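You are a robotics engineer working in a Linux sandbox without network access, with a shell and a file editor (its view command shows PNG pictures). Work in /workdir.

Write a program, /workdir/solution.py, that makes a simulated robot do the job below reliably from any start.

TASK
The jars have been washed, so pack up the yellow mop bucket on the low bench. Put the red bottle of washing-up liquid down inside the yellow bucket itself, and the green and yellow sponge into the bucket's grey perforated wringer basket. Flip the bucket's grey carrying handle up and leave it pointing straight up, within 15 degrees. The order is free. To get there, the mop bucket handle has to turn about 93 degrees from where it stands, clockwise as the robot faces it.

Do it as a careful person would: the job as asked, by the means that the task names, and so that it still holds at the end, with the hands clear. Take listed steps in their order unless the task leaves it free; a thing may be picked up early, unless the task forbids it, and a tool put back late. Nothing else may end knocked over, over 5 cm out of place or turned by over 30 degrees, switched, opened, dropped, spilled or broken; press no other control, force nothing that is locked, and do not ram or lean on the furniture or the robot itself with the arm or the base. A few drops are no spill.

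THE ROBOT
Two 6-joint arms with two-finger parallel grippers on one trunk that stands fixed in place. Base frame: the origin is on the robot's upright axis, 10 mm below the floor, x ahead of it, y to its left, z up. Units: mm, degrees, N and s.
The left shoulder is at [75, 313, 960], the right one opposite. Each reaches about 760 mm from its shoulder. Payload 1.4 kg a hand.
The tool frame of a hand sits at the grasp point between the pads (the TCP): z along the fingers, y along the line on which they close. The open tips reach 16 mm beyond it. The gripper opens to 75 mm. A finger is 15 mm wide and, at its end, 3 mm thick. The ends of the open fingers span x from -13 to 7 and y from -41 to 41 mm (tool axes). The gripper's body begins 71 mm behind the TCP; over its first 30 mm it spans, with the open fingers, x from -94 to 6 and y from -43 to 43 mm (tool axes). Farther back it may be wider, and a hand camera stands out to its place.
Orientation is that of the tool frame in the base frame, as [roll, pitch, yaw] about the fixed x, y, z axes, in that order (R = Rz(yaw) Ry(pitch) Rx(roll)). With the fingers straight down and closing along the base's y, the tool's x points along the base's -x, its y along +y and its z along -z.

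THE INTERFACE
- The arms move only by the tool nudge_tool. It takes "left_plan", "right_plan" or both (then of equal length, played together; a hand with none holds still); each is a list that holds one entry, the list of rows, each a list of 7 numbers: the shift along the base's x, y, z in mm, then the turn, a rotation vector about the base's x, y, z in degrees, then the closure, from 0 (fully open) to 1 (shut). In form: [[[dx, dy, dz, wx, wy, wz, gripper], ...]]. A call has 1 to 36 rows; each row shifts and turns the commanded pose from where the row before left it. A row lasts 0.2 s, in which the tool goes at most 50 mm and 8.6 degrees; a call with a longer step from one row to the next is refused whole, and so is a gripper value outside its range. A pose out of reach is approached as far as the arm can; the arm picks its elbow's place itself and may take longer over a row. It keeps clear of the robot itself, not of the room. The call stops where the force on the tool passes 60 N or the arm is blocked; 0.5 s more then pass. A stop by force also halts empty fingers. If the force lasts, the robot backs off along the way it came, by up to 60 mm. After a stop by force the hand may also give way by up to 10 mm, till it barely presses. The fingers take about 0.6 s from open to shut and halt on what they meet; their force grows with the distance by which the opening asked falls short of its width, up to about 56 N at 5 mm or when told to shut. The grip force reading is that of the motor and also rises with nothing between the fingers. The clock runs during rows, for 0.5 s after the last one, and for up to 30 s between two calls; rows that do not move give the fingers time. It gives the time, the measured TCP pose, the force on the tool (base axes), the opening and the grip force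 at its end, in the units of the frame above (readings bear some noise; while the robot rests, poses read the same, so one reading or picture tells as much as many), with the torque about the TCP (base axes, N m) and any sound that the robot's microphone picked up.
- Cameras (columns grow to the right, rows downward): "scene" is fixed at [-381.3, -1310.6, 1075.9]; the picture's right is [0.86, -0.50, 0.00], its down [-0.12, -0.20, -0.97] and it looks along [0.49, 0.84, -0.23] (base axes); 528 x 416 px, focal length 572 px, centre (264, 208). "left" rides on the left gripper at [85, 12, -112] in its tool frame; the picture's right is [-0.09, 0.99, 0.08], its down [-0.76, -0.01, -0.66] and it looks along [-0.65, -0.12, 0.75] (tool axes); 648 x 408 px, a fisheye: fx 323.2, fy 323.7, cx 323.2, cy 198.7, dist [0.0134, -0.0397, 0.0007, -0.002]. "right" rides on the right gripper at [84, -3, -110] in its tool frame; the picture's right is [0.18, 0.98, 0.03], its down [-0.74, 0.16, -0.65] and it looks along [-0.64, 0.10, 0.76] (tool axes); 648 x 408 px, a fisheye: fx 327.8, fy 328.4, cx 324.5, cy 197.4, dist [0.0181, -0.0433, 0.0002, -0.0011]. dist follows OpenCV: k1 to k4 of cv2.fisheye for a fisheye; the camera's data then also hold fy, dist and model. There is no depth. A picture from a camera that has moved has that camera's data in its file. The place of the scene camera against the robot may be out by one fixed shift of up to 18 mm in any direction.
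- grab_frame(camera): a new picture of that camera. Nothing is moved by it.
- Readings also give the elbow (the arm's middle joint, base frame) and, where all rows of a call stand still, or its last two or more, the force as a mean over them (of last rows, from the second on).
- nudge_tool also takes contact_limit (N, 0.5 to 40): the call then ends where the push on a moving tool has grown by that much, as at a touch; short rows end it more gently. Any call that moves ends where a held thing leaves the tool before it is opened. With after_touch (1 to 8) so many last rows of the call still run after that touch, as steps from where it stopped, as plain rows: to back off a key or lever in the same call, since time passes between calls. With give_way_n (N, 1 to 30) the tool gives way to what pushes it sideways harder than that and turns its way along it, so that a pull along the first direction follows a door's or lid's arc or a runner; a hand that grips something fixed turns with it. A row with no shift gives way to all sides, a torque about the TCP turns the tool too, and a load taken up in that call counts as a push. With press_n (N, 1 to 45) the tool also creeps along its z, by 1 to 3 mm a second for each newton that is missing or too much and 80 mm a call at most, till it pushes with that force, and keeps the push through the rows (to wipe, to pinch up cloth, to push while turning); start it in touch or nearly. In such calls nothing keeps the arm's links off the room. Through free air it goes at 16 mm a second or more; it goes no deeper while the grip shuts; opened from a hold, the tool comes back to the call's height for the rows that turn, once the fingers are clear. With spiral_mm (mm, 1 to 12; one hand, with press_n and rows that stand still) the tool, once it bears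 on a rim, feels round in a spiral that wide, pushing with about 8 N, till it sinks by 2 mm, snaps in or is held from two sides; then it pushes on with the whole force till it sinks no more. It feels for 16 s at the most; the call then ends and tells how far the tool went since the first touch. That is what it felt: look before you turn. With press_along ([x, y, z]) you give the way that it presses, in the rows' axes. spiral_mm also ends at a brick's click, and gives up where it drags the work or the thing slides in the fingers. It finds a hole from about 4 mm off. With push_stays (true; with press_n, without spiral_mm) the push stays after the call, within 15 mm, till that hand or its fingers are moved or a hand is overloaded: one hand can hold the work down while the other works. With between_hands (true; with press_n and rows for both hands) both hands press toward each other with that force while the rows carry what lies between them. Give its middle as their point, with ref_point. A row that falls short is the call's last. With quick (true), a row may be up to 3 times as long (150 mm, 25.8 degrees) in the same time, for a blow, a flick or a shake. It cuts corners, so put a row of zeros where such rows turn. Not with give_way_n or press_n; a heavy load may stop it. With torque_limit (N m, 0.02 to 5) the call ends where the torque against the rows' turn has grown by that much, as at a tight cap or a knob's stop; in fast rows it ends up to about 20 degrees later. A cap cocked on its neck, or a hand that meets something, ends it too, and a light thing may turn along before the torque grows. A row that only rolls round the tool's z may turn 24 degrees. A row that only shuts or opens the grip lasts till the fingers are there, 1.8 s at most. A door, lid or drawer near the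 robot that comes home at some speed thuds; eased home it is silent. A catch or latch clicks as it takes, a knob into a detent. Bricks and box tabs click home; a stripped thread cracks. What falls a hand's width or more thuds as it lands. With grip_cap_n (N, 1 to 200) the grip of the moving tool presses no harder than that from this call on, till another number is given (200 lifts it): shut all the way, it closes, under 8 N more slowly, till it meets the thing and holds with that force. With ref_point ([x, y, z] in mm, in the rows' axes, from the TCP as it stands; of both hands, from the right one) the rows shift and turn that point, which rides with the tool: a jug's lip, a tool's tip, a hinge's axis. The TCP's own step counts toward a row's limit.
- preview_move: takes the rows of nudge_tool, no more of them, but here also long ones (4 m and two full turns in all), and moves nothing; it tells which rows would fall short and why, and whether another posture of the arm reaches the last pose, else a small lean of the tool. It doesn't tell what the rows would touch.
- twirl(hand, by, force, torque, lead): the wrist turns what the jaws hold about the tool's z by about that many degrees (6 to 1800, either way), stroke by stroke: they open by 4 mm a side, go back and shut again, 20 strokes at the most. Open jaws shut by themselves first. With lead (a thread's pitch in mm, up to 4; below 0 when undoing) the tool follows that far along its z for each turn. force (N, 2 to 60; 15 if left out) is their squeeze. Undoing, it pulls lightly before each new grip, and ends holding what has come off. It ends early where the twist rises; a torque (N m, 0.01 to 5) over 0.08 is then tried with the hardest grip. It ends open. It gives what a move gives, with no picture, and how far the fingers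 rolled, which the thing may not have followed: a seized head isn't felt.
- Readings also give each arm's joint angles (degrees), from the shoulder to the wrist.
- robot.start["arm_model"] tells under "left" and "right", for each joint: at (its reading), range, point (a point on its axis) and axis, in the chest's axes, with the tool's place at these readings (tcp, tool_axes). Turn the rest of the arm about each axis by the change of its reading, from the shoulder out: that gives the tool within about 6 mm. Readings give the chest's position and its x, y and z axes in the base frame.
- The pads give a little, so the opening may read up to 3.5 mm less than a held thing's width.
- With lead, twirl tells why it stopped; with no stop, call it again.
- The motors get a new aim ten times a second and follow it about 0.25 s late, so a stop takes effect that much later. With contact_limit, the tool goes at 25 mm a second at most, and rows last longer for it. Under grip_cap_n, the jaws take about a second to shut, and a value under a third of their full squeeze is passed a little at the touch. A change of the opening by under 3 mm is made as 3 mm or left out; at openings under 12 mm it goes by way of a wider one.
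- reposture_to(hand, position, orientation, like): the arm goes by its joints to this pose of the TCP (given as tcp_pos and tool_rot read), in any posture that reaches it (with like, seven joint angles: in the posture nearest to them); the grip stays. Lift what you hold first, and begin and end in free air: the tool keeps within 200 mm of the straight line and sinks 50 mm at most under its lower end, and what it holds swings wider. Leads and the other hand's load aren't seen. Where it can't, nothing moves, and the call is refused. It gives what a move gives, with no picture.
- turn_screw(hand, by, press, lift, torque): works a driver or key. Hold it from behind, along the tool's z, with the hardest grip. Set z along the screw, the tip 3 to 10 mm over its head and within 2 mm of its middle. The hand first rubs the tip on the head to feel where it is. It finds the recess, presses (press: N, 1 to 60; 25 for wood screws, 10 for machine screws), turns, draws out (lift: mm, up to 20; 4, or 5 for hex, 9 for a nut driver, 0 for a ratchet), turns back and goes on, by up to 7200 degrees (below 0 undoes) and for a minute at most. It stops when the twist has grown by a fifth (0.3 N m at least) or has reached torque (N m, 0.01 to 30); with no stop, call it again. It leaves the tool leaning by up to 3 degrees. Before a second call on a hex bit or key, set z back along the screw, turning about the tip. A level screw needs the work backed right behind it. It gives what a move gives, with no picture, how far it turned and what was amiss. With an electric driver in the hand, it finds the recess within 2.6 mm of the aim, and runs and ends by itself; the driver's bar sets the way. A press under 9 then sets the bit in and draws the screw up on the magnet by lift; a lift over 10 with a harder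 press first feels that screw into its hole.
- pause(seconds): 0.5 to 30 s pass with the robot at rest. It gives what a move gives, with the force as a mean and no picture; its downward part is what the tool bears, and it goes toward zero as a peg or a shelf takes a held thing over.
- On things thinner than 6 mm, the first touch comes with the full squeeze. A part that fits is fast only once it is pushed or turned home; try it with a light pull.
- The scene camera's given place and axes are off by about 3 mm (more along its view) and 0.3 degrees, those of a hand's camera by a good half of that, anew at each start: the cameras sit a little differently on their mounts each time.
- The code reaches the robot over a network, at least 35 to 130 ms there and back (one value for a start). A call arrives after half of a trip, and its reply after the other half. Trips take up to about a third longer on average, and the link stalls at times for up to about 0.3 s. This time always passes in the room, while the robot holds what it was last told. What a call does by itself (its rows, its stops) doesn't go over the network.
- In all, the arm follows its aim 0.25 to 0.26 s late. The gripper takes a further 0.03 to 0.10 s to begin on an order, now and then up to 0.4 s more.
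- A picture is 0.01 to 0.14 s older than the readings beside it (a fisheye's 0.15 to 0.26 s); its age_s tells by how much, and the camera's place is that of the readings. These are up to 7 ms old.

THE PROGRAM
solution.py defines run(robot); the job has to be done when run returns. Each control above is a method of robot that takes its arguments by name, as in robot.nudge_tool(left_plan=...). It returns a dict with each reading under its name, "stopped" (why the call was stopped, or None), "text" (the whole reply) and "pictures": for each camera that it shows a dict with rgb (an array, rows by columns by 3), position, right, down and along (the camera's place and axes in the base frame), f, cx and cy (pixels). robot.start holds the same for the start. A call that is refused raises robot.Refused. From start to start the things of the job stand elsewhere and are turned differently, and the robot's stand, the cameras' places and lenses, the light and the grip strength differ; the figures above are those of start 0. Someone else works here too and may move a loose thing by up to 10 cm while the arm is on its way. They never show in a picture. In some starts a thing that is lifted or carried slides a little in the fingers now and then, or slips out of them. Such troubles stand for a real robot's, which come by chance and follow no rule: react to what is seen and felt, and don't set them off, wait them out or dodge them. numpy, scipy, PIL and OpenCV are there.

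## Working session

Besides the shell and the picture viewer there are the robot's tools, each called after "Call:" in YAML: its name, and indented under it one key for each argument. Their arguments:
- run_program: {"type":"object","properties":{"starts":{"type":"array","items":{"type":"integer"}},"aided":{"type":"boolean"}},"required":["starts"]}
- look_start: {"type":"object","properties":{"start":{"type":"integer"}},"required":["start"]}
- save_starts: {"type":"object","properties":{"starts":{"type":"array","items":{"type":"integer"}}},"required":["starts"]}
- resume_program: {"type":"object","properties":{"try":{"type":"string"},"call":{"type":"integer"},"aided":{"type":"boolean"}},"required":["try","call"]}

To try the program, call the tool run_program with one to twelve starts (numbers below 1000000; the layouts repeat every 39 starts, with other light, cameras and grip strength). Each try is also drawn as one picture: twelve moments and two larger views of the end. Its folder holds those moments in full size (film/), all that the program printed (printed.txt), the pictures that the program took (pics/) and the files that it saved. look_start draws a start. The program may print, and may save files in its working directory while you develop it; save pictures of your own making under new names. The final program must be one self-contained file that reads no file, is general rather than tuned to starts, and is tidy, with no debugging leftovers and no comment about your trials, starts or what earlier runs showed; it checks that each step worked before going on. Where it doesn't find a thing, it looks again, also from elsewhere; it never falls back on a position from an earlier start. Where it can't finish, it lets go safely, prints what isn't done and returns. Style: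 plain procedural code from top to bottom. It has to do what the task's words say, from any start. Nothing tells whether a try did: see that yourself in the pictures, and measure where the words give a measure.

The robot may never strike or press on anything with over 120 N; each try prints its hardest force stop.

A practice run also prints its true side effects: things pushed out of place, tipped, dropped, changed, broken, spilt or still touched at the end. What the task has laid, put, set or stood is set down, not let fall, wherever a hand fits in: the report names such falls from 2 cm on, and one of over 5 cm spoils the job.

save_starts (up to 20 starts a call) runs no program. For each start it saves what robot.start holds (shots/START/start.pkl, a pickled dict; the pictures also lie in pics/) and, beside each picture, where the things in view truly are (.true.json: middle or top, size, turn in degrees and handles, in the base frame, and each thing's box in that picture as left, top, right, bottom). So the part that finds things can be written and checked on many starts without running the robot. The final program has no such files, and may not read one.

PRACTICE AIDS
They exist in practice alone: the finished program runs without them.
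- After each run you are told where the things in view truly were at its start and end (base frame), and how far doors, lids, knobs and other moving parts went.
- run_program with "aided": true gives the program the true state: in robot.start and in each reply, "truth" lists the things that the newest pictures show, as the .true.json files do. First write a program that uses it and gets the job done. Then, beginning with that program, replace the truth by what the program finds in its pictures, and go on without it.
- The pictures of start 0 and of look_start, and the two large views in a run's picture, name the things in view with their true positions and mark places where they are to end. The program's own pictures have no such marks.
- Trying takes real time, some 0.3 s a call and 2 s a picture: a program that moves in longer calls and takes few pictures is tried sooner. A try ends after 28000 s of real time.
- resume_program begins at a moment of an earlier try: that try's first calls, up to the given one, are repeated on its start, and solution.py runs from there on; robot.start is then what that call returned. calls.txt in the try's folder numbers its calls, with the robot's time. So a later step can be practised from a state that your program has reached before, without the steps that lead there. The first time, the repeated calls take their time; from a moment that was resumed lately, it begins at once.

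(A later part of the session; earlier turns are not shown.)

Call:
run_program:
  starts: [7956,7957,7958,7959,7960,7961,7962,7963,7964,7965,7966,7967]

```text
start 7956: the program ran to its end; ended at 616 s after 273 calls; force stops 0; side effects: none; picture: runs/111_start7956/film.png
truly, at the start (base frame, mm): washing-up liquid middle [571.0, 323.0, 505.0], turned 63.0 degrees; sponge middle [573.0, -179.0, 409.0]; mop bucket top [573.0, 71.0, 550.0], turned 164.0 degrees; mop bucket handle middle [661.0, 142.0, 634.0], turned to 93.0 degrees (shut 93.0, open -93.0)
truly, at the end (base frame, mm): washing-up liquid middle [746.0, 38.0, 509.0], turned 80.0 degrees; sponge middle [576.0, 79.0, 566.0]; mop bucket top [580.0, 72.0, 550.0], turned 167.0 degrees; mop bucket handle middle [642.0, 53.0, 731.0], turned to -3.1 degrees (shut 93.0, open -93.0); jar lid middle [512.0, -636.0, 810.0], turned -102.0 degrees
truly, parts that move: mop bucket handle turns from 93 (shut) to -93 (open) degrees: 93 at the start, -3.1 to 93 on the way, -3.1 at the end
Done: the bucket is packed and its handle is up.

start 7957: the program ran to its end; ended at 561 s after 223 calls; force stops 0; side effects: none; picture: runs/111_start7957/film.png
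truly, at the start (base frame, mm): washing-up liquid middle [491.0, 268.0, 489.0], turned -114.0 degrees; mop bucket top [663.0, 34.0, 381.0], turned -178.0 degrees; sponge middle [371.0, -186.0, 393.0]; mop bucket top [508.0, 29.0, 534.0], turned -178.0 degrees; mop bucket handle middle [570.0, 124.0, 618.0], turned to 93.0 degrees (shut 93.0, open -93.0)
truly, at the end (base frame, mm): washing-up liquid middle [669.0, 44.0, 493.0], turned -89.0 degrees; mop bucket top [644.0, 41.0, 381.0], turned -173.0 degrees; sponge middle [497.0, 21.0, 550.0]; mop bucket top [490.0, 23.0, 534.0], turned -173.0 degrees; mop bucket handle middle [555.0, 27.0, 715.0], turned to -2.3 degrees (shut 93.0, open -93.0); jar lid middle [532.0, -499.0, 794.0], turned -104.0 degrees
truly, parts that move: mop bucket handle turns from 93 (shut) to -93 (open) degrees: 93 at the start, -2.3 to 93 on the way, -2.3 at the end
Done: the bucket is packed and its handle is up.

start 7958: the program ran to its end; ended at 427 s after 177 calls; force stops 0; side effects: sponge was let fall 3 cm into its place; picture: runs/111_start7958/film.png
truly, at the start (base frame, mm): washing-up liquid middle [579.0, 343.0, 493.0], turned -93.0 degrees; sponge middle [392.0, -195.0, 397.0]; mop bucket handle middle [557.0, 18.0, 622.0], turned to 93.0 degrees (shut 93.0, open -93.0)
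truly, at the end (base frame, mm): washing-up liquid middle [428.0, 127.0, 497.0], turned -92.0 degrees; sponge middle [616.0, 108.0, 554.0]; mop bucket top [610.0, 107.0, 537.0], turned -5.0 degrees; mop bucket handle middle [546.0, 118.0, 719.0], turned to -2.6 degrees (shut 93.0, open -93.0); jar lid middle [475.0, -542.0, 797.0], turned -88.0 degrees
truly, parts that move: mop bucket handle turns from 93 (shut) to -93 (open) degrees: 93 at the start, -2.6 to 93 on the way, -2.6 at the end
Done: the bucket is packed and its handle is up.

start 7959: the program ran to its end; ended at 535 s after 174 calls; force stops 0; side effects: none; picture: runs/111_start7959/film.png
truly, at the start (base frame, mm): washing-up liquid middle [523.0, 327.0, 494.0], turned -39.0 degrees; mop bucket top [608.0, 108.0, 385.0], turned -165.0 degrees; sponge middle [491.0, -197.0, 398.0]; mop bucket top [458.0, 68.0, 538.0], turned -165.0 degrees; mop bucket handle middle [497.0, 175.0, 623.0], turned to 93.0 degrees (shut 93.0, open -93.0)
truly, at the end (base frame, mm): washing-up liquid middle [616.0, 134.0, 498.0], turned -46.0 degrees; sponge middle [461.0, 66.0, 555.0]; mop bucket top [457.0, 68.0, 538.0], turned -165.0 degrees; mop bucket handle middle [520.0, 83.0, 720.0], turned to -0.7 degrees (shut 93.0, open -93.0); jar lid middle [469.0, -541.0, 798.0], turned -83.0 degrees
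truly, parts that move: mop bucket handle turns from 93 (shut) to -93 (open) degrees: 93 at the start, -0.7 to 93 on the way, -0.7 at the end
Done: the bucket is packed and its handle is up.

start 7960: the program ran to its end; ended at 398 s after 178 calls; force stops 0; side effects: none; picture: runs/111_start7960/film.png
truly, at the start (base frame, mm): washing-up liquid middle [400.0, 406.0, 492.0], turned 160.0 degrees; sponge middle [395.0, -232.0, 396.0]; mop bucket top [464.0, 56.0, 536.0], turned 170.0 degrees; mop bucket handle middle [543.0, 136.0, 621.0], turned to 93.0 degrees (shut 93.0, open -93.0)
truly, at the end (base frame, mm): washing-up liquid middle [630.0, 41.0, 496.0], turned 99.0 degrees; sponge middle [454.0, 62.0, 553.0]; mop bucket top [458.0, 65.0, 536.0], turned 169.0 degrees; mop bucket handle middle [521.0, 48.0, 718.0], turned to -2.7 degrees (shut 93.0, open -93.0); jar lid middle [586.0, -521.0, 796.0], turned -37.0 degrees
truly, parts that move: mop bucket handle turns from 93 (shut) to -93 (open) degrees: 93 at the start, -2.7 to 93 on the way, -2.7 at the end
Done: the bucket is packed and its handle is up.

start 7961: the program ran to its end; ended at 609 s after 233 calls; force stops 0; side effects: none; picture: runs/111_start7961/film.png
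truly, at the start (base frame, mm): washing-up liquid middle [543.0, 451.0, 492.0], turned -91.0 degrees; mop bucket top [662.0, 254.0, 384.0], turned -178.0 degrees; sponge middle [495.0, -161.0, 396.0]; mop bucket top [507.0, 248.0, 537.0], turned -178.0 degrees; mop bucket handle middle [568.0, 343.0, 621.0], turned to 93.0 degrees (shut 93.0, open -93.0)
truly, at the end (base frame, mm): washing-up liquid middle [665.0, 247.0, 496.0], turned -82.0 degrees; mop bucket top [634.0, 250.0, 384.0], turned 175.0 degrees; sponge middle [484.0, 267.0, 553.0]; mop bucket top [480.0, 264.0, 537.0], turned 175.0 degrees; mop bucket handle middle [544.0, 258.0, 719.0], turned to -0.2 degrees (shut 93.0, open -93.0); jar lid middle [587.0, -513.0, 797.0], turned -65.0 degrees
truly, parts that move: mop bucket handle turns from 93 (shut) to -93 (open) degrees: 93 at the start, -0.2 to 93 on the way, -0.2 at the end
Done: the bucket is packed and its handle is up.

start 7962: the program ran to its end; ended at 481 s after 191 calls; force stops 0; side effects: sponge was let fall 2 cm into its place; picture: runs/111_start7962/film.png
truly, at the start (base frame, mm): washing-up liquid middle [538.0, 409.0, 497.0], turned 159.0 degrees; sponge middle [461.0, -54.0, 401.0]; mop bucket handle middle [515.0, 109.0, 626.0], turned to 93.0 degrees (shut 93.0, open -93.0)
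truly, at the end (base frame, mm): washing-up liquid middle [407.0, 177.0, 501.0], turned 162.0 degrees; sponge middle [578.0, 202.0, 558.0]; mop bucket handle middle [510.0, 191.0, 723.0], turned to 1.4 degrees (shut 93.0, open -93.0)
truly, parts that move: mop bucket handle turns from 93 (shut) to -93 (open) degrees: 93 at the start, 1.4 to 93 on the way, 1.4 at the end
Done: the bucket is packed and its handle is up.

start 7963: the program ran to its end; ended at 318 s after 147 calls; force stops 0; side effects: none; picture: runs/111_start7963/film.png
truly, at the start (base frame, mm): washing-up liquid middle [324.0, 405.0, 494.0], turned 86.0 degrees; mop bucket top [410.0, 97.0, 386.0], turned 23.0 degrees; sponge middle [423.0, -121.0, 398.0]; mop bucket top [553.0, 159.0, 539.0], turned 23.0 degrees; mop bucket handle middle [530.0, 48.0, 623.0], turned to 93.0 degrees (shut 93.0, open -93.0); mop bucket middle [493.0, 133.0, 527.0], turned 23.0 degrees
truly, at the end (base frame, mm): washing-up liquid middle [389.0, 106.0, 498.0], turned 86.0 degrees; sponge middle [555.0, 163.0, 555.0]; mop bucket top [552.0, 159.0, 539.0], turned 23.0 degrees; mop bucket handle middle [492.0, 134.0, 720.0], turned to -0.9 degrees (shut 93.0, open -93.0); jar lid middle [527.0, -487.0, 799.0], turned -52.0 degrees
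truly, parts that move: mop bucket handle turns from 93 (shut) to -93 (open) degrees: 93 at the start, -0.9 to 93 on the way, -0.9 at the end
Mishap: stopped in row 8 (left hand): the held thing left the tool; the commanded pose is now the measured one
Done: the bucket is packed and its handle is up.

start 7964: the program ran to its end; ended at 297 s after 145 calls; force stops 0; side effects: none; picture: runs/111_start7964/film.png
truly, at the start (base frame, mm): washing-up liquid middle [466.0, 292.0, 488.0], turned -34.0 degrees; mop bucket top [411.0, -10.0, 379.0], turned -7.0 degrees; sponge middle [534.0, -306.0, 391.0]; mop bucket top [565.0, -30.0, 532.0], turned -7.0 degrees; mop bucket handle middle [489.0, -114.0, 616.0], turned to 93.0 degrees (shut 93.0, open -93.0); jar lid middle [456.0, -607.0, 792.0], turned -90.0 degrees
truly, at the end (base frame, mm): washing-up liquid middle [394.0, 11.0, 492.0], turned -45.0 degrees; sponge middle [558.0, -24.0, 548.0]; mop bucket top [563.0, -28.0, 532.0], turned -7.0 degrees; mop bucket handle middle [498.0, -20.0, 714.0], turned to 0.1 degrees (shut 93.0, open -93.0); jar lid middle [456.0, -607.0, 792.0], turned -90.0 degrees
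truly, parts that move: mop bucket handle turns from 93 (shut) to -93 (open) degrees: 93 at the start, 0.1 to 93 on the way, 0.1 at the end
Done: the bucket is packed and its handle is up.

start 7965: the program ran to its end; ended at 403 s after 163 calls; force stops 0; side effects: none; picture: runs/111_start7965/film.png
truly, at the start (base frame, mm): washing-up liquid middle [468.0, 342.0, 490.0], turned -23.0 degrees; sponge middle [528.0, -305.0, 394.0]; mop bucket top [597.0, 68.0, 534.0], turned 6.0 degrees; mop bucket handle middle [542.0, -31.0, 619.0], turned to 93.0 degrees (shut 93.0, open -93.0)
truly, at the end (base frame, mm): washing-up liquid middle [425.0, 46.0, 494.0], turned -24.0 degrees; sponge middle [583.0, 57.0, 582.0]; mop bucket handle middle [533.0, 62.0, 716.0], turned to -0.6 degrees (shut 93.0, open -93.0); jar lid middle [553.0, -616.0, 794.0], turned -123.0 degrees
truly, parts that move: mop bucket handle turns from 93 (shut) to -93 (open) degrees: 93 at the start, -0.6 to 93 on the way, -0.6 at the end
Done: the bucket is packed and its handle is up.

start 7966: the program ran to its end; ended at 846 s after 323 calls; force stops 0; side effects: none; picture: runs/111_start7966/film.png
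truly, at the start (base frame, mm): washing-up liquid middle [534.0, 383.0, 496.0], turned 71.0 degrees; mop bucket top [640.0, 171.0, 388.0], turned -169.0 degrees; sponge middle [612.0, -180.0, 400.0]; mop bucket top [487.0, 141.0, 541.0], turned -169.0 degrees; mop bucket handle middle [533.0, 245.0, 625.0], turned to 93.0 degrees (shut 93.0, open -93.0)
truly, at the end (base frame, mm): washing-up liquid middle [658.0, 106.0, 500.0], turned 47.0 degrees; mop bucket top [635.0, 135.0, 388.0], turned 178.0 degrees; sponge middle [483.0, 136.0, 557.0]; mop bucket top [480.0, 140.0, 541.0], turned 178.0 degrees; mop bucket handle middle [545.0, 137.0, 723.0], turned to -0.5 degrees (shut 93.0, open -93.0); jar lid middle [557.0, -482.0, 801.0], turned -105.0 degrees
truly, parts that move: mop bucket handle turns from 93 (shut) to -93 (open) degrees: 93 at the start, -0.5 to 93 on the way, -0.5 at the end
Mishap: the sponge is no longer where it was
Done: the bucket is packed and its handle is up.

start 7967: the program ran to its end; ended at 349 s after 151 calls; force stops 0; side effects: none; picture: runs/111_start7967/film.png
truly, at the start (base frame, mm): washing-up liquid middle [46.0, 557.0, 487.0], turned -70.0 degrees; mop bucket top [418.0, 464.0, 378.0], turned -123.0 degrees; sponge middle [585.0, 127.0, 390.0]; mop bucket top [334.0, 334.0, 531.0], turned -123.0 degrees; mop bucket handle middle [291.0, 438.0, 615.0], turned to 93.0 degrees (shut 93.0, open -93.0)
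truly, at the end (base frame, mm): washing-up liquid middle [426.0, 493.0, 491.0], turned -15.0 degrees; mop bucket top [418.0, 463.0, 378.0], turned -123.0 degrees; sponge middle [342.0, 319.0, 562.0]; mop bucket top [335.0, 333.0, 531.0], turned -123.0 degrees; mop bucket handle middle [370.0, 387.0, 713.0], turned to -0.6 degrees (shut 93.0, open -93.0)
truly, parts that move: mop bucket handle turns from 93 (shut) to -93 (open) degrees: 93 at the start, -0.6 to 93 on the way, -0.6 at the end
Done: the bucket is packed and its handle is up.
```

```bash
cd /workdir && cat > last_views.py <<'E'
import cv2,glob,numpy as np,os,sys
ims=[]
for d in sorted(glob.glob(f'runs/{sys.argv[1]}_*')):
    f=sorted(glob.glob(d+'/pics/*_left.png')+glob.glob(d+'/pics/*_right.png'))[-1]
    c=cv2.imread(f)[0:300,150:500].copy(); c=(255*(c/255.)**0.7).astype(np.uint8)
    cv2.putText(c,d[-4:],(3,18),0,0.6,(255,0,255),2); ims.append(c)
while len(ims)%4: ims.append(ims[0]*0)
cv2.imwrite('m.png',np.vstack([np.hstack(ims[i:i+4]) for i in range(0,len(ims),4)]))
E
python last_views.py 111
```

```text
(no output)
```

View /workdir/m.png

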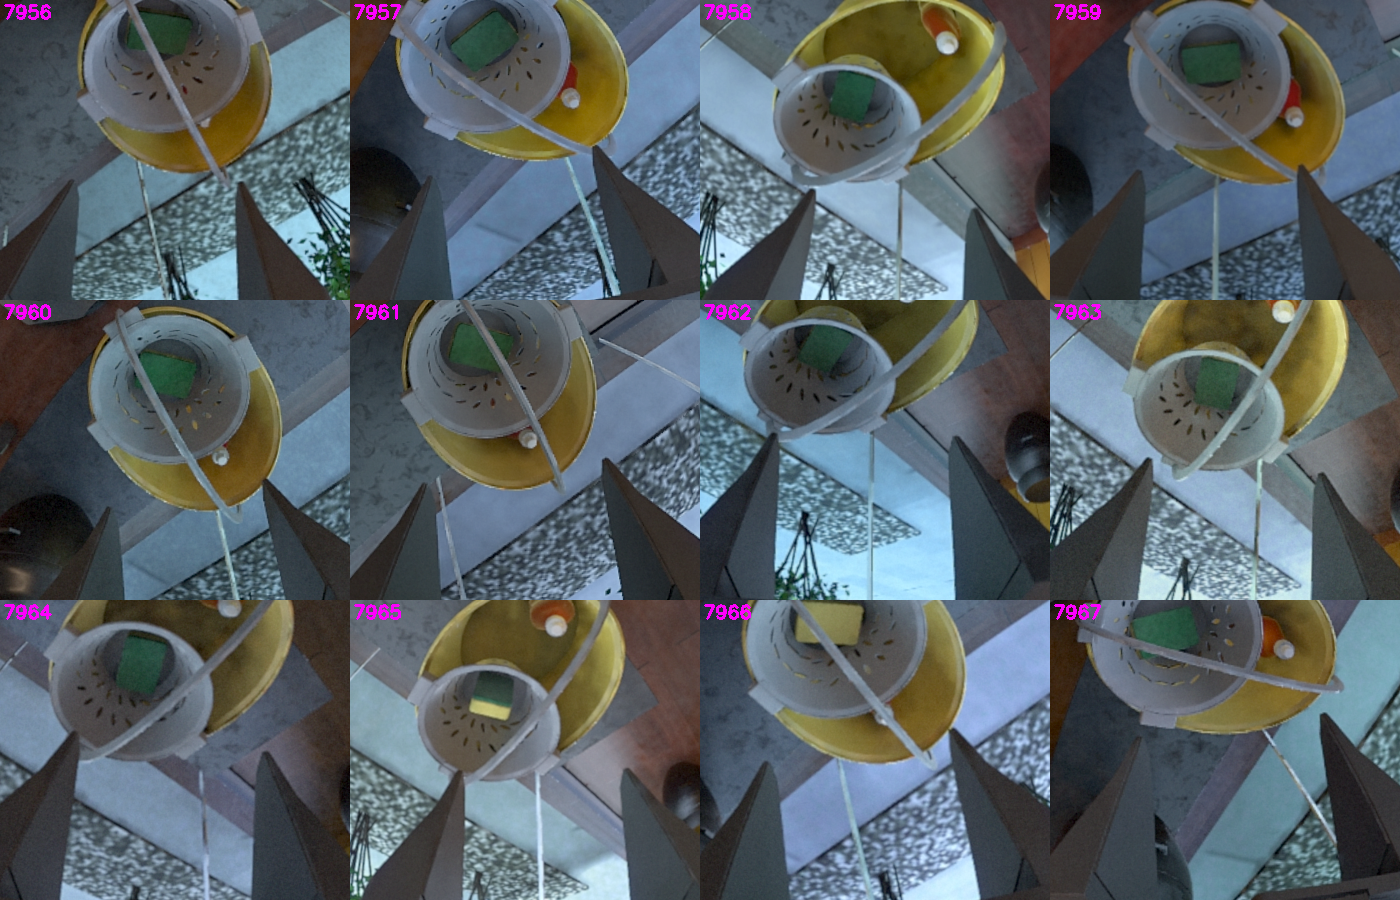

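Call:
run_program:
  starts: [7968,7969,7970,7971,7972,7973,7974,7975,7976,7977,8029,8030]

```text
start 7968: the program ran to its end; ended at 413 s after 196 calls; force stops 0; side effects: none; picture: runs/112_start7968/film.png
truly, at the start (base frame, mm): washing-up liquid middle [342.0, 364.0, 495.0], turned 151.0 degrees; sponge middle [396.0, -144.0, 399.0]; mop bucket top [479.0, 94.0, 540.0], turned 179.0 degrees; mop bucket handle middle [545.0, 186.0, 624.0], turned to 93.0 degrees (shut 93.0, open -93.0)
truly, at the end (base frame, mm): washing-up liquid middle [657.0, 75.0, 499.0], turned 82.0 degrees; sponge middle [469.0, 98.0, 556.0]; mop bucket top [475.0, 96.0, 540.0], turned 178.0 degrees; mop bucket handle middle [539.0, 93.0, 722.0], turned to -1.1 degrees (shut 93.0, open -93.0); jar lid middle [510.0, -564.0, 800.0], turned -40.0 degrees
truly, parts that move: mop bucket handle turns from 93 (shut) to -93 (open) degrees: 93 at the start, -1.1 to 93 on the way, -1.1 at the end
Done: the bucket is packed and its handle is up.

start 7969: the program ran to its end; ended at 330 s after 142 calls; force stops 0; side effects: sponge was let fall 2 cm into its place; picture: runs/112_start7969/film.png
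truly, at the start (base frame, mm): washing-up liquid middle [429.0, 295.0, 497.0], turned 115.0 degrees; sponge middle [458.0, -137.0, 401.0]; mop bucket top [588.0, 80.0, 542.0], turned 4.0 degrees; mop bucket handle middle [530.0, -16.0, 626.0], turned to 93.0 degrees (shut 93.0, open -93.0)
truly, at the end (base frame, mm): washing-up liquid middle [421.0, 62.0, 501.0], turned 155.0 degrees; sponge middle [593.0, 83.0, 558.0]; mop bucket handle middle [524.0, 78.0, 724.0], turned to -1.2 degrees (shut 93.0, open -93.0); jar lid middle [648.0, -467.0, 802.0], turned -98.0 degrees
truly, parts that move: mop bucket handle turns from 93 (shut) to -93 (open) degrees: 93 at the start, -1.2 to 93 on the way, -1.2 at the end
Done: the bucket is packed and its handle is up.

start 7970: the program ran to its end; ended at 486 s after 209 calls; force stops 0; side effects: none; picture: runs/112_start7970/film.png
truly, at the start (base frame, mm): washing-up liquid middle [605.0, 348.0, 501.0], turned -124.0 degrees; mop bucket top [637.0, 45.0, 393.0], turned -175.0 degrees; sponge middle [556.0, -199.0, 405.0]; mop bucket top [482.0, 32.0, 546.0], turned -175.0 degrees; mop bucket handle middle [539.0, 130.0, 630.0], turned to 93.0 degrees (shut 93.0, open -93.0)
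truly, at the end (base frame, mm): washing-up liquid middle [643.0, 44.0, 505.0], turned -108.0 degrees; sponge middle [485.0, 34.0, 562.0]; mop bucket top [480.0, 41.0, 546.0], turned -175.0 degrees; mop bucket handle middle [544.0, 47.0, 728.0], turned to 0.4 degrees (shut 93.0, open -93.0); jar lid middle [570.0, -505.0, 806.0], turned -83.0 degrees
truly, parts that move: mop bucket handle turns from 93 (shut) to -93 (open) degrees: 93 at the start, 0.4 to 93 on the way, 0.4 at the end
Done: the bucket is packed and its handle is up.

start 7971: the program ran to its end; ended at 282 s after 140 calls; force stops 0; side effects: none; picture: runs/112_start7971/film.png
truly, at the start (base frame, mm): washing-up liquid middle [528.0, 198.0, 495.0], turned 59.0 degrees; mop bucket top [442.0, -30.0, 387.0], turned -8.0 degrees; sponge middle [451.0, -242.0, 399.0]; mop bucket top [595.0, -52.0, 540.0], turned -8.0 degrees; mop bucket handle middle [517.0, -135.0, 624.0], turned to 93.0 degrees (shut 93.0, open -93.0); jar lid middle [553.0, -550.0, 800.0], turned -46.0 degrees
truly, at the end (base frame, mm): washing-up liquid middle [437.0, -29.0, 499.0], turned 48.0 degrees; sponge middle [589.0, -51.0, 556.0]; mop bucket top [594.0, -52.0, 540.0], turned -8.0 degrees; mop bucket handle middle [530.0, -42.0, 721.0], turned to -0.4 degrees (shut 93.0, open -93.0); jar lid middle [553.0, -550.0, 800.0], turned -46.0 degrees
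truly, parts that move: mop bucket handle turns from 93 (shut) to -93 (open) degrees: 93 at the start, -0.4 to 93 on the way, -0.4 at the end
Done: the bucket is packed and its handle is up.

start 7972: the program ran to its end; ended at 356 s after 164 calls; force stops 0; side effects: none; picture: runs/112_start7972/film.png
truly, at the start (base frame, mm): washing-up liquid middle [494.0, 365.0, 486.0], turned -77.0 degrees; mop bucket top [586.0, 99.0, 377.0], turned -169.0 degrees; sponge middle [441.0, -146.0, 390.0]; mop bucket top [434.0, 70.0, 530.0], turned -169.0 degrees; mop bucket handle middle [480.0, 173.0, 614.0], turned to 93.0 degrees (shut 93.0, open -93.0); mop bucket middle [498.0, 82.0, 518.0], turned -169.0 degrees
truly, at the end (base frame, mm): washing-up liquid middle [603.0, 120.0, 490.0], turned -55.0 degrees; mop bucket top [586.0, 99.0, 377.0], turned -169.0 degrees; sponge middle [431.0, 64.0, 547.0]; mop bucket top [434.0, 70.0, 530.0], turned -169.0 degrees; mop bucket handle middle [498.0, 82.0, 712.0], turned to 0.0 degrees (shut 93.0, open -93.0); jar lid middle [503.0, -590.0, 790.0], turned -86.0 degrees
truly, parts that move: mop bucket handle turns from 93 (shut) to -93 (open) degrees: 93 at the start, 0 to 93 on the way, 0 at the end
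Done: the bucket is packed and its handle is up.

start 7973: the program ran to its end; ended at 479 s after 214 calls; force stops 0; side effects: none; picture: runs/112_start7973/film.png
truly, at the start (base frame, mm): washing-up liquid middle [536.0, 434.0, 501.0], turned -146.0 degrees; mop bucket top [668.0, 144.0, 392.0], turned -172.0 degrees; sponge middle [433.0, -164.0, 404.0]; mop bucket top [514.0, 123.0, 545.0], turned -172.0 degrees; mop bucket handle middle [566.0, 224.0, 629.0], turned to 93.0 degrees (shut 93.0, open -93.0)
truly, at the end (base frame, mm): washing-up liquid middle [685.0, 118.0, 505.0], turned -135.0 degrees; mop bucket top [659.0, 134.0, 392.0], turned -176.0 degrees; sponge middle [500.0, 130.0, 561.0]; mop bucket top [504.0, 123.0, 545.0], turned -176.0 degrees; mop bucket handle middle [569.0, 127.0, 727.0], turned to -0.3 degrees (shut 93.0, open -93.0)
truly, parts that move: mop bucket handle turns from 93 (shut) to -93 (open) degrees: 93 at the start, -0.3 to 93 on the way, -0.3 at the end
Done: the bucket is packed and its handle is up.

start 7974: the program ran to its end; ended at 276 s after 140 calls; force stops 0; side effects: none; picture: runs/112_start7974/film.png
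truly, at the start (base frame, mm): washing-up liquid middle [450.0, 424.0, 503.0], turned 2.0 degrees; mop bucket top [466.0, 172.0, 395.0], turned -87.0 degrees; sponge middle [422.0, -188.0, 407.0]; mop bucket top [475.0, 17.0, 548.0], turned -87.0 degrees; mop bucket handle middle [379.0, 76.0, 632.0], turned to 93.0 degrees (shut 93.0, open -93.0); mop bucket middle [471.0, 81.0, 536.0], turned -87.0 degrees
truly, at the end (base frame, mm): washing-up liquid middle [448.0, 190.0, 507.0], turned 13.0 degrees; sponge middle [471.0, 15.0, 564.0]; mop bucket top [476.0, 16.0, 548.0], turned -87.0 degrees; mop bucket handle middle [471.0, 81.0, 730.0], turned to 0.5 degrees (shut 93.0, open -93.0); jar lid middle [604.0, -449.0, 808.0], turned -51.0 degrees
truly, parts that move: mop bucket handle turns from 93 (shut) to -93 (open) degrees: 93 at the start, 0.5 to 93 on the way, 0.5 at the end
Done: the bucket is packed and its handle is up.

start 7975: the program ran to its end; ended at 393 s after 176 calls; force stops 0; side effects: none; picture: runs/112_start7975/film.png
truly, at the start (base frame, mm): washing-up liquid middle [551.0, 301.0, 492.0], turned -80.0 degrees; mop bucket top [475.0, 44.0, 383.0], turned -6.0 degrees; sponge middle [501.0, -204.0, 395.0]; mop bucket top [630.0, 29.0, 536.0], turned -6.0 degrees; mop bucket handle middle [556.0, -57.0, 620.0], turned to 93.0 degrees (shut 93.0, open -93.0)
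truly, at the end (base frame, mm): washing-up liquid middle [465.0, 59.0, 496.0], turned -89.0 degrees; sponge middle [635.0, 37.0, 552.0]; mop bucket top [631.0, 32.0, 536.0], turned -5.0 degrees; mop bucket handle middle [567.0, 40.0, 718.0], turned to -1.5 degrees (shut 93.0, open -93.0)
truly, parts that move: mop bucket handle turns from 93 (shut) to -93 (open) degrees: 93 at the start, -1.5 to 93 on the way, -1.5 at the end
Mishap: the bottle has slid down in the fingers
Done: the bucket is packed and its handle is up.

start 7976: the program ran to its end; ended at 366 s after 162 calls; force stops 0; side effects: none; picture: runs/112_start7976/film.png
truly, at the start (base frame, mm): washing-up liquid middle [529.0, 232.0, 487.0], turned -93.0 degrees; sponge middle [412.0, -291.0, 391.0]; mop bucket top [634.0, -14.0, 532.0], turned -12.0 degrees; mop bucket handle middle [552.0, -91.0, 616.0], turned to 93.0 degrees (shut 93.0, open -93.0)
truly, at the end (base frame, mm): washing-up liquid middle [464.0, 28.0, 491.0], turned -69.0 degrees; sponge middle [612.0, -1.0, 548.0]; mop bucket top [612.0, -11.0, 532.0], turned -12.0 degrees; mop bucket handle middle [549.0, 2.0, 714.0], turned to 0.0 degrees (shut 93.0, open -93.0); jar lid middle [502.0, -590.0, 792.0], turned -64.0 degrees
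truly, parts that move: mop bucket handle turns from 93 (shut) to -93 (open) degrees: 93 at the start, 0 to 93 on the way, 0 at the end
Done: the bucket is packed and its handle is up.

start 7977: the program ran to its end; ended at 513 s after 199 calls; force stops 0; side effects: sponge was let fall 3 cm into its place; picture: runs/112_start7977/film.png
truly, at the start (base frame, mm): washing-up liquid middle [397.0, 406.0, 499.0], turned 65.0 degrees; mop bucket top [431.0, 176.0, 390.0], turned -16.0 degrees; sponge middle [558.0, -81.0, 403.0]; mop bucket top [580.0, 133.0, 543.0], turned -16.0 degrees; mop bucket handle middle [492.0, 62.0, 628.0], turned to 93.0 degrees (shut 93.0, open -93.0)
truly, at the end (base frame, mm): washing-up liquid middle [408.0, 165.0, 503.0], turned 90.0 degrees; sponge middle [585.0, 139.0, 560.0]; mop bucket top [582.0, 136.0, 543.0], turned -15.0 degrees; mop bucket handle middle [520.0, 157.0, 725.0], turned to -2.6 degrees (shut 93.0, open -93.0); jar lid middle [528.0, -507.0, 803.0], turned -107.0 degrees
truly, parts that move: mop bucket handle turns from 93 (shut) to -93 (open) degrees: 93 at the start, -2.6 to 93 on the way, -2.6 at the end
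Mishap: the bottle has slid down in the fingers
Done: the bucket is packed and its handle is up.

start 8029: the program ran to its end; ended at 492 s after 201 calls; force stops 0; side effects: none; picture: runs/112_start8029/film.png
truly, at the start (base frame, mm): washing-up liquid middle [365.0, 397.0, 502.0], turned -98.0 degrees; mop bucket top [530.0, -11.0, 394.0], turned 74.0 degrees; sponge middle [472.0, -170.0, 406.0]; mop bucket top [571.0, 138.0, 547.0], turned 74.0 degrees; mop bucket handle middle [643.0, 51.0, 631.0], turned to 93.0 degrees (shut 93.0, open -93.0); jar lid middle [499.0, -450.0, 807.0], turned -83.0 degrees
truly, at the end (base frame, mm): washing-up liquid middle [504.0, -10.0, 506.0], turned 121.0 degrees; mop bucket top [548.0, 0.0, 394.0], turned 85.0 degrees; sponge middle [568.0, 153.0, 563.0]; mop bucket top [561.0, 155.0, 547.0], turned 85.0 degrees; mop bucket handle middle [545.0, 91.0, 728.0], turned to -6.7 degrees (shut 93.0, open -93.0); jar lid middle [499.0, -450.0, 807.0], turned -83.0 degrees
truly, parts that move: mop bucket handle turns from 93 (shut) to -93 (open) degrees: 93 at the start, -6.7 to 93 on the way, -6.7 at the end
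Done: the bucket is packed and its handle is up.

start 8030: the program ran to its end; ended at 288 s after 138 calls; force stops 0; side effects: sponge was let fall 3 cm into its place; picture: runs/112_start8030/film.png
truly, at the start (base frame, mm): washing-up liquid middle [478.0, 335.0, 499.0], turned -55.0 degrees; mop bucket top [554.0, -18.0, 391.0], turned 89.0 degrees; sponge middle [447.0, -293.0, 403.0]; mop bucket top [556.0, 137.0, 544.0], turned 89.0 degrees; mop bucket handle middle [648.0, 71.0, 628.0], turned to 93.0 degrees (shut 93.0, open -93.0)
truly, at the end (base frame, mm): washing-up liquid middle [535.0, -27.0, 503.0], turned -42.0 degrees; sponge middle [558.0, 143.0, 560.0]; mop bucket top [556.0, 137.0, 544.0], turned 89.0 degrees; mop bucket handle middle [557.0, 72.0, 726.0], turned to 1.4 degrees (shut 93.0, open -93.0); jar lid middle [587.0, -606.0, 804.0], turned -131.0 degrees
truly, parts that move: mop bucket handle turns from 93 (shut) to -93 (open) degrees: 93 at the start, 1.4 to 93 on the way, 1.4 at the end
Done: the bucket is packed and its handle is up.
```

Call:
run_program:
  starts: [7978,7979,7980,7981,7982,7983,7984,7985,7986,7987,7988,7989]

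```text
start 7978: the program ran to its end; ended at 433 s after 181 calls; force stops 0; side effects: sponge was let fall 3 cm into its place; picture: runs/113_start7978/film.png
truly, at the start (base frame, mm): washing-up liquid middle [397.0, 354.0, 500.0], turned -86.0 degrees; sponge middle [483.0, -240.0, 404.0]; mop bucket top [660.0, 116.0, 544.0], turned 0.0 degrees; mop bucket handle middle [595.0, 24.0, 629.0], turned to 93.0 degrees (shut 93.0, open -93.0)
truly, at the end (base frame, mm): washing-up liquid middle [496.0, 114.0, 504.0], turned -104.0 degrees; mop bucket top [508.0, 100.0, 391.0], turned 1.0 degrees; sponge middle [669.0, 106.0, 561.0]; mop bucket top [663.0, 103.0, 544.0], turned 1.0 degrees; mop bucket handle middle [598.0, 99.0, 726.0], turned to 1.9 degrees (shut 93.0, open -93.0); jar lid middle [570.0, -493.0, 804.0], turned -48.0 degrees
truly, parts that move: mop bucket handle turns from 93 (shut) to -93 (open) degrees: 93 at the start, 1.9 to 93 on the way, 1.9 at the end
Done: the bucket is packed and its handle is up.

start 7979: the program ran to its end; ended at 416 s after 182 calls; force stops 0; side effects: none; picture: runs/113_start7979/film.png
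truly, at the start (base frame, mm): washing-up liquid middle [440.0, 278.0, 489.0], turned -169.0 degrees; sponge middle [398.0, -251.0, 393.0]; mop bucket top [609.0, -19.0, 534.0], turned 1.0 degrees; mop bucket handle middle [546.0, -112.0, 618.0], turned to 93.0 degrees (shut 93.0, open -93.0); jar lid middle [541.0, -500.0, 794.0], turned -98.0 degrees
truly, at the end (base frame, mm): washing-up liquid middle [442.0, -13.0, 493.0], turned -166.0 degrees; mop bucket top [452.0, -9.0, 381.0], turned -5.0 degrees; sponge middle [602.0, -25.0, 550.0]; mop bucket handle middle [542.0, -17.0, 716.0], turned to -0.1 degrees (shut 93.0, open -93.0); jar lid middle [541.0, -500.0, 794.0], turned -98.0 degrees
truly, parts that move: mop bucket handle turns from 93 (shut) to -93 (open) degrees: 93 at the start, -0.1 to 93 on the way, -0.1 at the end
Done: the bucket is packed and its handle is up.

start 7980: the program ran to its end; ended at 277 s after 136 calls; force stops 0; side effects: none; picture: runs/113_start7980/film.png
truly, at the start (base frame, mm): washing-up liquid middle [442.0, 182.0, 487.0], turned 29.0 degrees; mop bucket top [409.0, -84.0, 378.0], turned -4.0 degrees; sponge middle [355.0, -306.0, 391.0]; mop bucket top [564.0, -94.0, 531.0], turned -4.0 degrees; mop bucket handle middle [493.0, -183.0, 616.0], turned to 93.0 degrees (shut 93.0, open -93.0); jar lid middle [511.0, -600.0, 791.0], turned -115.0 degrees
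truly, at the end (base frame, mm): washing-up liquid middle [400.0, -80.0, 491.0], turned 28.0 degrees; sponge middle [557.0, -94.0, 548.0]; mop bucket top [564.0, -94.0, 531.0], turned -4.0 degrees; mop bucket handle middle [500.0, -89.0, 713.0], turned to -0.8 degrees (shut 93.0, open -93.0); jar lid middle [511.0, -600.0, 791.0], turned -115.0 degrees
truly, parts that move: mop bucket handle turns from 93 (shut) to -93 (open) degrees: 93 at the start, -0.8 to 93 on the way, -0.8 at the end
Done: the bucket is packed and its handle is up.

start 7981: the program ran to its end; ended at 516 s after 206 calls; force stops 0; side effects: none; picture: runs/113_start7981/film.png
truly, at the start (base frame, mm): washing-up liquid middle [399.0, 415.0, 497.0], turned 13.0 degrees; mop bucket top [622.0, 156.0, 388.0], turned -165.0 degrees; sponge middle [508.0, -142.0, 401.0]; mop bucket top [472.0, 115.0, 541.0], turned -165.0 degrees; mop bucket handle middle [510.0, 222.0, 626.0], turned to 93.0 degrees (shut 93.0, open -93.0); mop bucket middle [535.0, 133.0, 529.0], turned -165.0 degrees
truly, at the end (base frame, mm): washing-up liquid middle [652.0, 128.0, 501.0], turned 67.0 degrees; mop bucket top [621.0, 152.0, 388.0], turned -168.0 degrees; sponge middle [472.0, 114.0, 558.0]; mop bucket top [469.0, 119.0, 541.0], turned -168.0 degrees; mop bucket handle middle [533.0, 131.0, 723.0], turned to -0.9 degrees (shut 93.0, open -93.0); jar lid middle [616.0, -448.0, 801.0], turned -89.0 degrees
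truly, parts that move: mop bucket handle turns from 93 (shut) to -93 (open) degrees: 93 at the start, -0.9 to 93 on the way, -0.9 at the end
Done: the bucket is packed and its handle is up.

start 7982: the program ran to its end; ended at 356 s after 142 calls; force stops 0; side effects: sponge was let fall 3 cm into its place; picture: runs/113_start7982/film.png
truly, at the start (base frame, mm): washing-up liquid middle [463.0, 415.0, 496.0], turned 7.0 degrees; mop bucket top [412.0, 141.0, 387.0], turned -4.0 degrees; sponge middle [513.0, -199.0, 399.0]; mop bucket top [567.0, 130.0, 540.0], turned -4.0 degrees; mop bucket handle middle [496.0, 42.0, 624.0], turned to 93.0 degrees (shut 93.0, open -93.0)
truly, at the end (base frame, mm): washing-up liquid middle [393.0, 152.0, 500.0], turned 6.0 degrees; sponge middle [569.0, 131.0, 556.0]; mop bucket top [569.0, 130.0, 540.0], turned -5.0 degrees; mop bucket handle middle [504.0, 136.0, 722.0], turned to -0.6 degrees (shut 93.0, open -93.0); jar lid middle [584.0, -486.0, 800.0], turned -59.0 degrees
truly, parts that move: mop bucket handle turns from 93 (shut) to -93 (open) degrees: 93 at the start, -0.6 to 93 on the way, -0.6 at the end
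Done: the bucket is packed and its handle is up.

start 7983: the program ran to its end; ended at 356 s after 149 calls; force stops 0; side effects: none; picture: runs/113_start7983/film.png
truly, at the start (base frame, mm): washing-up liquid middle [492.0, 355.0, 492.0], turned 129.0 degrees; mop bucket top [555.0, 97.0, 383.0], turned -99.0 degrees; sponge middle [569.0, -263.0, 396.0]; mop bucket top [530.0, -56.0, 536.0], turned -99.0 degrees; mop bucket handle middle [449.0, 23.0, 620.0], turned to 93.0 degrees (shut 93.0, open -93.0); jar lid middle [554.0, -521.0, 796.0], turned -52.0 degrees
truly, at the end (base frame, mm): washing-up liquid middle [545.0, 116.0, 496.0], turned 168.0 degrees; mop bucket top [555.0, 96.0, 383.0], turned -99.0 degrees; sponge middle [523.0, -59.0, 553.0]; mop bucket top [530.0, -57.0, 536.0], turned -99.0 degrees; mop bucket handle middle [540.0, 7.0, 718.0], turned to 0.5 degrees (shut 93.0, open -93.0); jar lid middle [554.0, -521.0, 796.0], turned -52.0 degrees
truly, parts that move: mop bucket handle turns from 93 (shut) to -93 (open) degrees: 93 at the start, 0.5 to 93 on the way, 0.5 at the end
Done: the bucket is packed and its handle is up.

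start 7984: the program ran to its end; ended at 286 s after 140 calls; force stops 0; side effects: none; picture: runs/113_start7984/film.png
truly, at the start (base frame, mm): washing-up liquid middle [512.0, 354.0, 501.0], turned -42.0 degrees; mop bucket top [550.0, 137.0, 392.0], turned -88.0 degrees; sponge middle [494.0, -224.0, 405.0]; mop bucket top [556.0, -17.0, 545.0], turned -88.0 degrees; mop bucket handle middle [461.0, 43.0, 629.0], turned to 93.0 degrees (shut 93.0, open -93.0)
truly, at the end (base frame, mm): washing-up liquid middle [557.0, 158.0, 505.0], turned -25.0 degrees; sponge middle [578.0, -13.0, 562.0]; mop bucket top [584.0, -10.0, 545.0], turned -83.0 degrees; mop bucket handle middle [571.0, 54.0, 727.0], turned to 3.0 degrees (shut 93.0, open -93.0); jar lid middle [624.0, -562.0, 805.0], turned -56.0 degrees
truly, parts that move: mop bucket handle turns from 93 (shut) to -93 (open) degrees: 93 at the start, 3 to 93 on the way, 3 at the end
Done: the bucket is packed and its handle is up.

start 7985: the program ran to its end; ended at 592 s after 245 calls; force stops 0; side effects: none; picture: runs/113_start7985/film.png
truly, at the start (base frame, mm): washing-up liquid middle [501.0, 221.0, 498.0], turned 5.0 degrees; mop bucket top [633.0, 11.0, 390.0], turned -160.0 degrees; sponge middle [608.0, -228.0, 402.0]; mop bucket top [488.0, -42.0, 543.0], turned -160.0 degrees; mop bucket handle middle [517.0, 67.0, 627.0], turned to 93.0 degrees (shut 93.0, open -93.0); mop bucket middle [549.0, -20.0, 531.0], turned -160.0 degrees
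truly, at the end (base frame, mm): washing-up liquid middle [602.0, 74.0, 502.0], turned 28.0 degrees; mop bucket top [626.0, 39.0, 390.0], turned -145.0 degrees; sponge middle [492.0, -47.0, 559.0]; mop bucket top [499.0, -50.0, 543.0], turned -145.0 degrees; mop bucket handle middle [553.0, -15.0, 724.0], turned to -1.4 degrees (shut 93.0, open -93.0); jar lid middle [594.0, -549.0, 803.0], turned -26.0 degrees
truly, parts that move: mop bucket handle turns from 93 (shut) to -93 (open) degrees: 93 at the start, -1.4 to 93 on the way, -1.4 at the end
Done: the bucket is packed and its handle is up.

start 7986: the program ran to its end; ended at 511 s after 218 calls; force stops 0; side effects: none; picture: runs/113_start7986/film.png
truly, at the start (base frame, mm): washing-up liquid middle [460.0, 301.0, 488.0], turned -36.0 degrees; sponge middle [387.0, -304.0, 392.0]; mop bucket top [512.0, -55.0, 532.0], turned -151.0 degrees; mop bucket handle middle [524.0, 58.0, 617.0], turned to 93.0 degrees (shut 93.0, open -93.0)
truly, at the end (base frame, mm): washing-up liquid middle [648.0, 21.0, 492.0], turned -18.0 degrees; sponge middle [503.0, -68.0, 549.0]; mop bucket top [508.0, -72.0, 532.0], turned -155.0 degrees; mop bucket handle middle [567.0, -46.0, 714.0], turned to -0.5 degrees (shut 93.0, open -93.0); jar lid middle [527.0, -585.0, 792.0], turned -131.0 degrees
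truly, parts that move: mop bucket handle turns from 93 (shut) to -93 (open) degrees: 93 at the start, -0.5 to 93 on the way, -0.5 at the end
Done: the bucket is packed and its handle is up.

start 7987: the program ran to its end; ended at 347 s after 148 calls; force stops 0; side effects: none; picture: runs/113_start7987/film.png
truly, at the start (base frame, mm): washing-up liquid middle [431.0, 313.0, 503.0], turned -49.0 degrees; mop bucket top [457.0, 83.0, 395.0], turned 9.0 degrees; sponge middle [461.0, -146.0, 407.0]; mop bucket top [610.0, 108.0, 548.0], turned 9.0 degrees; mop bucket handle middle [561.0, 6.0, 632.0], turned to 93.0 degrees (shut 93.0, open -93.0)
truly, at the end (base frame, mm): washing-up liquid middle [456.0, 91.0, 507.0], turned -25.0 degrees; sponge middle [615.0, 112.0, 564.0]; mop bucket top [612.0, 108.0, 548.0], turned 8.0 degrees; mop bucket handle middle [547.0, 102.0, 730.0], turned to -1.3 degrees (shut 93.0, open -93.0); jar lid middle [577.0, -506.0, 808.0], turned -141.0 degrees
truly, parts that move: mop bucket handle turns from 93 (shut) to -93 (open) degrees: 93 at the start, -1.3 to 93 on the way, -1.3 at the end
Done: the bucket is packed and its handle is up.

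start 7988: the program ran to its end; ended at 290 s after 142 calls; force stops 0; side effects: none; picture: runs/113_start7988/film.png
truly, at the start (base frame, mm): washing-up liquid middle [611.0, 265.0, 500.0], turned 139.0 degrees; sponge middle [385.0, -214.0, 404.0]; mop bucket top [644.0, 37.0, 545.0], turned -8.0 degrees; mop bucket handle middle [568.0, -46.0, 629.0], turned to 93.0 degrees (shut 93.0, open -93.0)
truly, at the end (base frame, mm): washing-up liquid middle [482.0, 48.0, 504.0], turned 150.0 degrees; sponge middle [651.0, 31.0, 561.0]; mop bucket top [646.0, 36.0, 545.0], turned -7.0 degrees; mop bucket handle middle [581.0, 39.0, 727.0], turned to 2.5 degrees (shut 93.0, open -93.0); jar lid middle [466.0, -570.0, 805.0], turned -104.0 degrees
truly, parts that move: mop bucket handle turns from 93 (shut) to -93 (open) degrees: 93 at the start, 2.5 to 93 on the way, 2.5 at the end
Done: the bucket is packed and its handle is up.

start 7989: the program ran to its end; ended at 492 s after 201 calls; force stops 0; side effects: none; picture: runs/113_start7989/film.png
truly, at the start (base frame, mm): washing-up liquid middle [442.0, 402.0, 501.0], turned 98.0 degrees; sponge middle [456.0, -275.0, 405.0]; mop bucket top [616.0, 29.0, 546.0], turned -86.0 degrees; mop bucket handle middle [519.0, 87.0, 630.0], turned to 93.0 degrees (shut 93.0, open -93.0)
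truly, at the end (base frame, mm): washing-up liquid middle [587.0, 197.0, 505.0], turned 88.0 degrees; sponge middle [626.0, 27.0, 562.0]; mop bucket top [617.0, 33.0, 546.0], turned -81.0 degrees; mop bucket handle middle [606.0, 96.0, 728.0], turned to 1.1 degrees (shut 93.0, open -93.0); jar lid middle [507.0, -556.0, 806.0], turned -48.0 degrees
truly, parts that move: mop bucket handle turns from 93 (shut) to -93 (open) degrees: 93 at the start, 1.1 to 93 on the way, 1.1 at the end
Done: the bucket is packed and its handle is up.
```

Call:
run_program:
  starts: [7992,7993,7994]

```text
start 7992: the program ran to its end; ended at 280 s after 135 calls; force stops 0; side effects: none; picture: runs/114_start7992/film.png
truly, at the start (base frame, mm): washing-up liquid middle [398.0, 289.0, 488.0], turned -96.0 degrees; mop bucket top [606.0, 91.0, 379.0], turned -158.0 degrees; sponge middle [502.0, -172.0, 392.0]; mop bucket top [462.0, 33.0, 532.0], turned -158.0 degrees; mop bucket handle middle [487.0, 144.0, 617.0], turned to 93.0 degrees (shut 93.0, open -93.0)
truly, at the end (base frame, mm): washing-up liquid middle [608.0, 124.0, 492.0], turned -44.0 degrees; mop bucket top [606.0, 91.0, 379.0], turned -158.0 degrees; sponge middle [455.0, 35.0, 549.0]; mop bucket top [462.0, 33.0, 532.0], turned -158.0 degrees; mop bucket handle middle [523.0, 54.0, 714.0], turned to -1.9 degrees (shut 93.0, open -93.0); jar lid middle [590.0, -459.0, 792.0], turned -117.0 degrees
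truly, parts that move: mop bucket handle turns from 93 (shut) to -93 (open) degrees: 93 at the start, -1.9 to 93 on the way, -1.9 at the end
Done: the bucket is packed and its handle is up.

start 7993: the program ran to its end; ended at 431 s after 181 calls; force stops 0; side effects: none; picture: runs/114_start7993/film.png
truly, at the start (base frame, mm): washing-up liquid middle [437.0, 335.0, 486.0], turned -76.0 degrees; sponge middle [463.0, -241.0, 389.0]; mop bucket top [620.0, 10.0, 530.0], turned -80.0 degrees; mop bucket handle middle [518.0, 59.0, 614.0], turned to 93.0 degrees (shut 93.0, open -93.0)
truly, at the end (base frame, mm): washing-up liquid middle [579.0, 172.0, 490.0], turned -68.0 degrees; sponge middle [643.0, 3.0, 546.0]; mop bucket top [643.0, 9.0, 530.0], turned -72.0 degrees; mop bucket handle middle [627.0, 72.0, 712.0], turned to -2.6 degrees (shut 93.0, open -93.0); jar lid middle [471.0, -554.0, 790.0], turned -111.0 degrees
truly, parts that move: mop bucket handle turns from 93 (shut) to -93 (open) degrees: 93 at the start, -2.6 to 93 on the way, -2.6 at the end
Done: the bucket is packed and its handle is up.

start 7994: the program ran to its end; ended at 497 s after 209 calls; force stops 0; side effects: none; picture: runs/114_start7994/film.png
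truly, at the start (base frame, mm): washing-up liquid middle [592.0, 350.0, 486.0], turned 26.0 degrees; sponge middle [443.0, -197.0, 389.0]; mop bucket handle middle [589.0, -61.0, 614.0], turned to 93.0 degrees (shut 93.0, open -93.0)
truly, at the end (base frame, mm): washing-up liquid middle [464.0, 11.0, 490.0], turned 27.0 degrees; sponge middle [630.0, 63.0, 546.0]; mop bucket handle middle [572.0, 40.0, 712.0], turned to -0.9 degrees (shut 93.0, open -93.0); jar lid middle [458.0, -531.0, 790.0], turned -68.0 degrees
truly, parts that move: mop bucket handle turns from 93 (shut) to -93 (open) degrees: 93 at the start, -0.9 to 93 on the way, -0.9 at the end
Done: the bucket is packed and its handle is up.
```

View /workdir/runs/114_start7994/film.png

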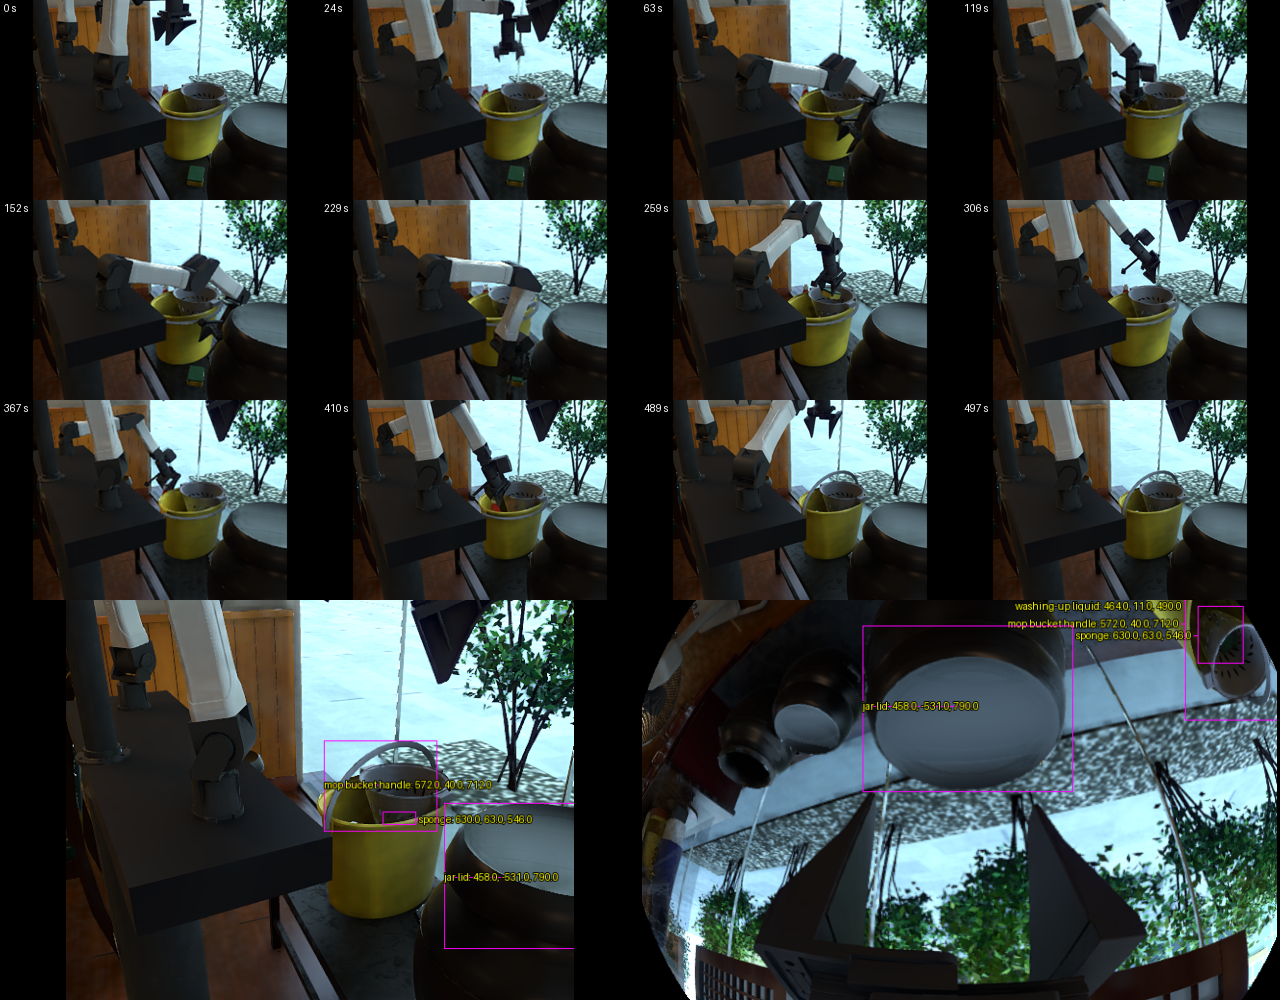

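```bash
cd /workdir && cmp solution.py runs/114_start7994/solution.py && cmp solution.py runs/111_start7956/solution.py && echo "same file as tested"; grep -c "^Done" runs/11[1-4]_*/printed.txt | grep -c ":1"; grep -H -v "^Done" runs/11[1-4]_*/printed.txt | cut -c1-130; grep -n -E "open\(|pickle|truth|imwrite|sleep|^import|^from" solution.py; grep -n "#" solution.py | grep -i -E "start [0-9]|trial|earlier|run[s ]|tried|tuned"; sed -n 20,75p runs/111_start7963/calls.txt | awk '{printf "%s:%s:%s ", $1,$2,substr($4,1,1)}' | cut -c1-10 >/dev/null
```

```text
same file as tested
39
runs/111_start7963/printed.txt:Mishap: stopped in row 8 (left hand): the held thing left the tool; the commanded pose is now the m
runs/111_start7966/printed.txt:Mishap: the sponge is no longer where it was
runs/112_start7975/printed.txt:Mishap: the bottle has slid down in the fingers
runs/112_start7977/printed.txt:Mishap: the bottle has slid down in the fingers
6:from contextlib import suppress
8:import cv2
9:import numpy as np
10:from scipy.ndimage import map_coordinates
11:from scipy.spatial.transform import Rotation
```

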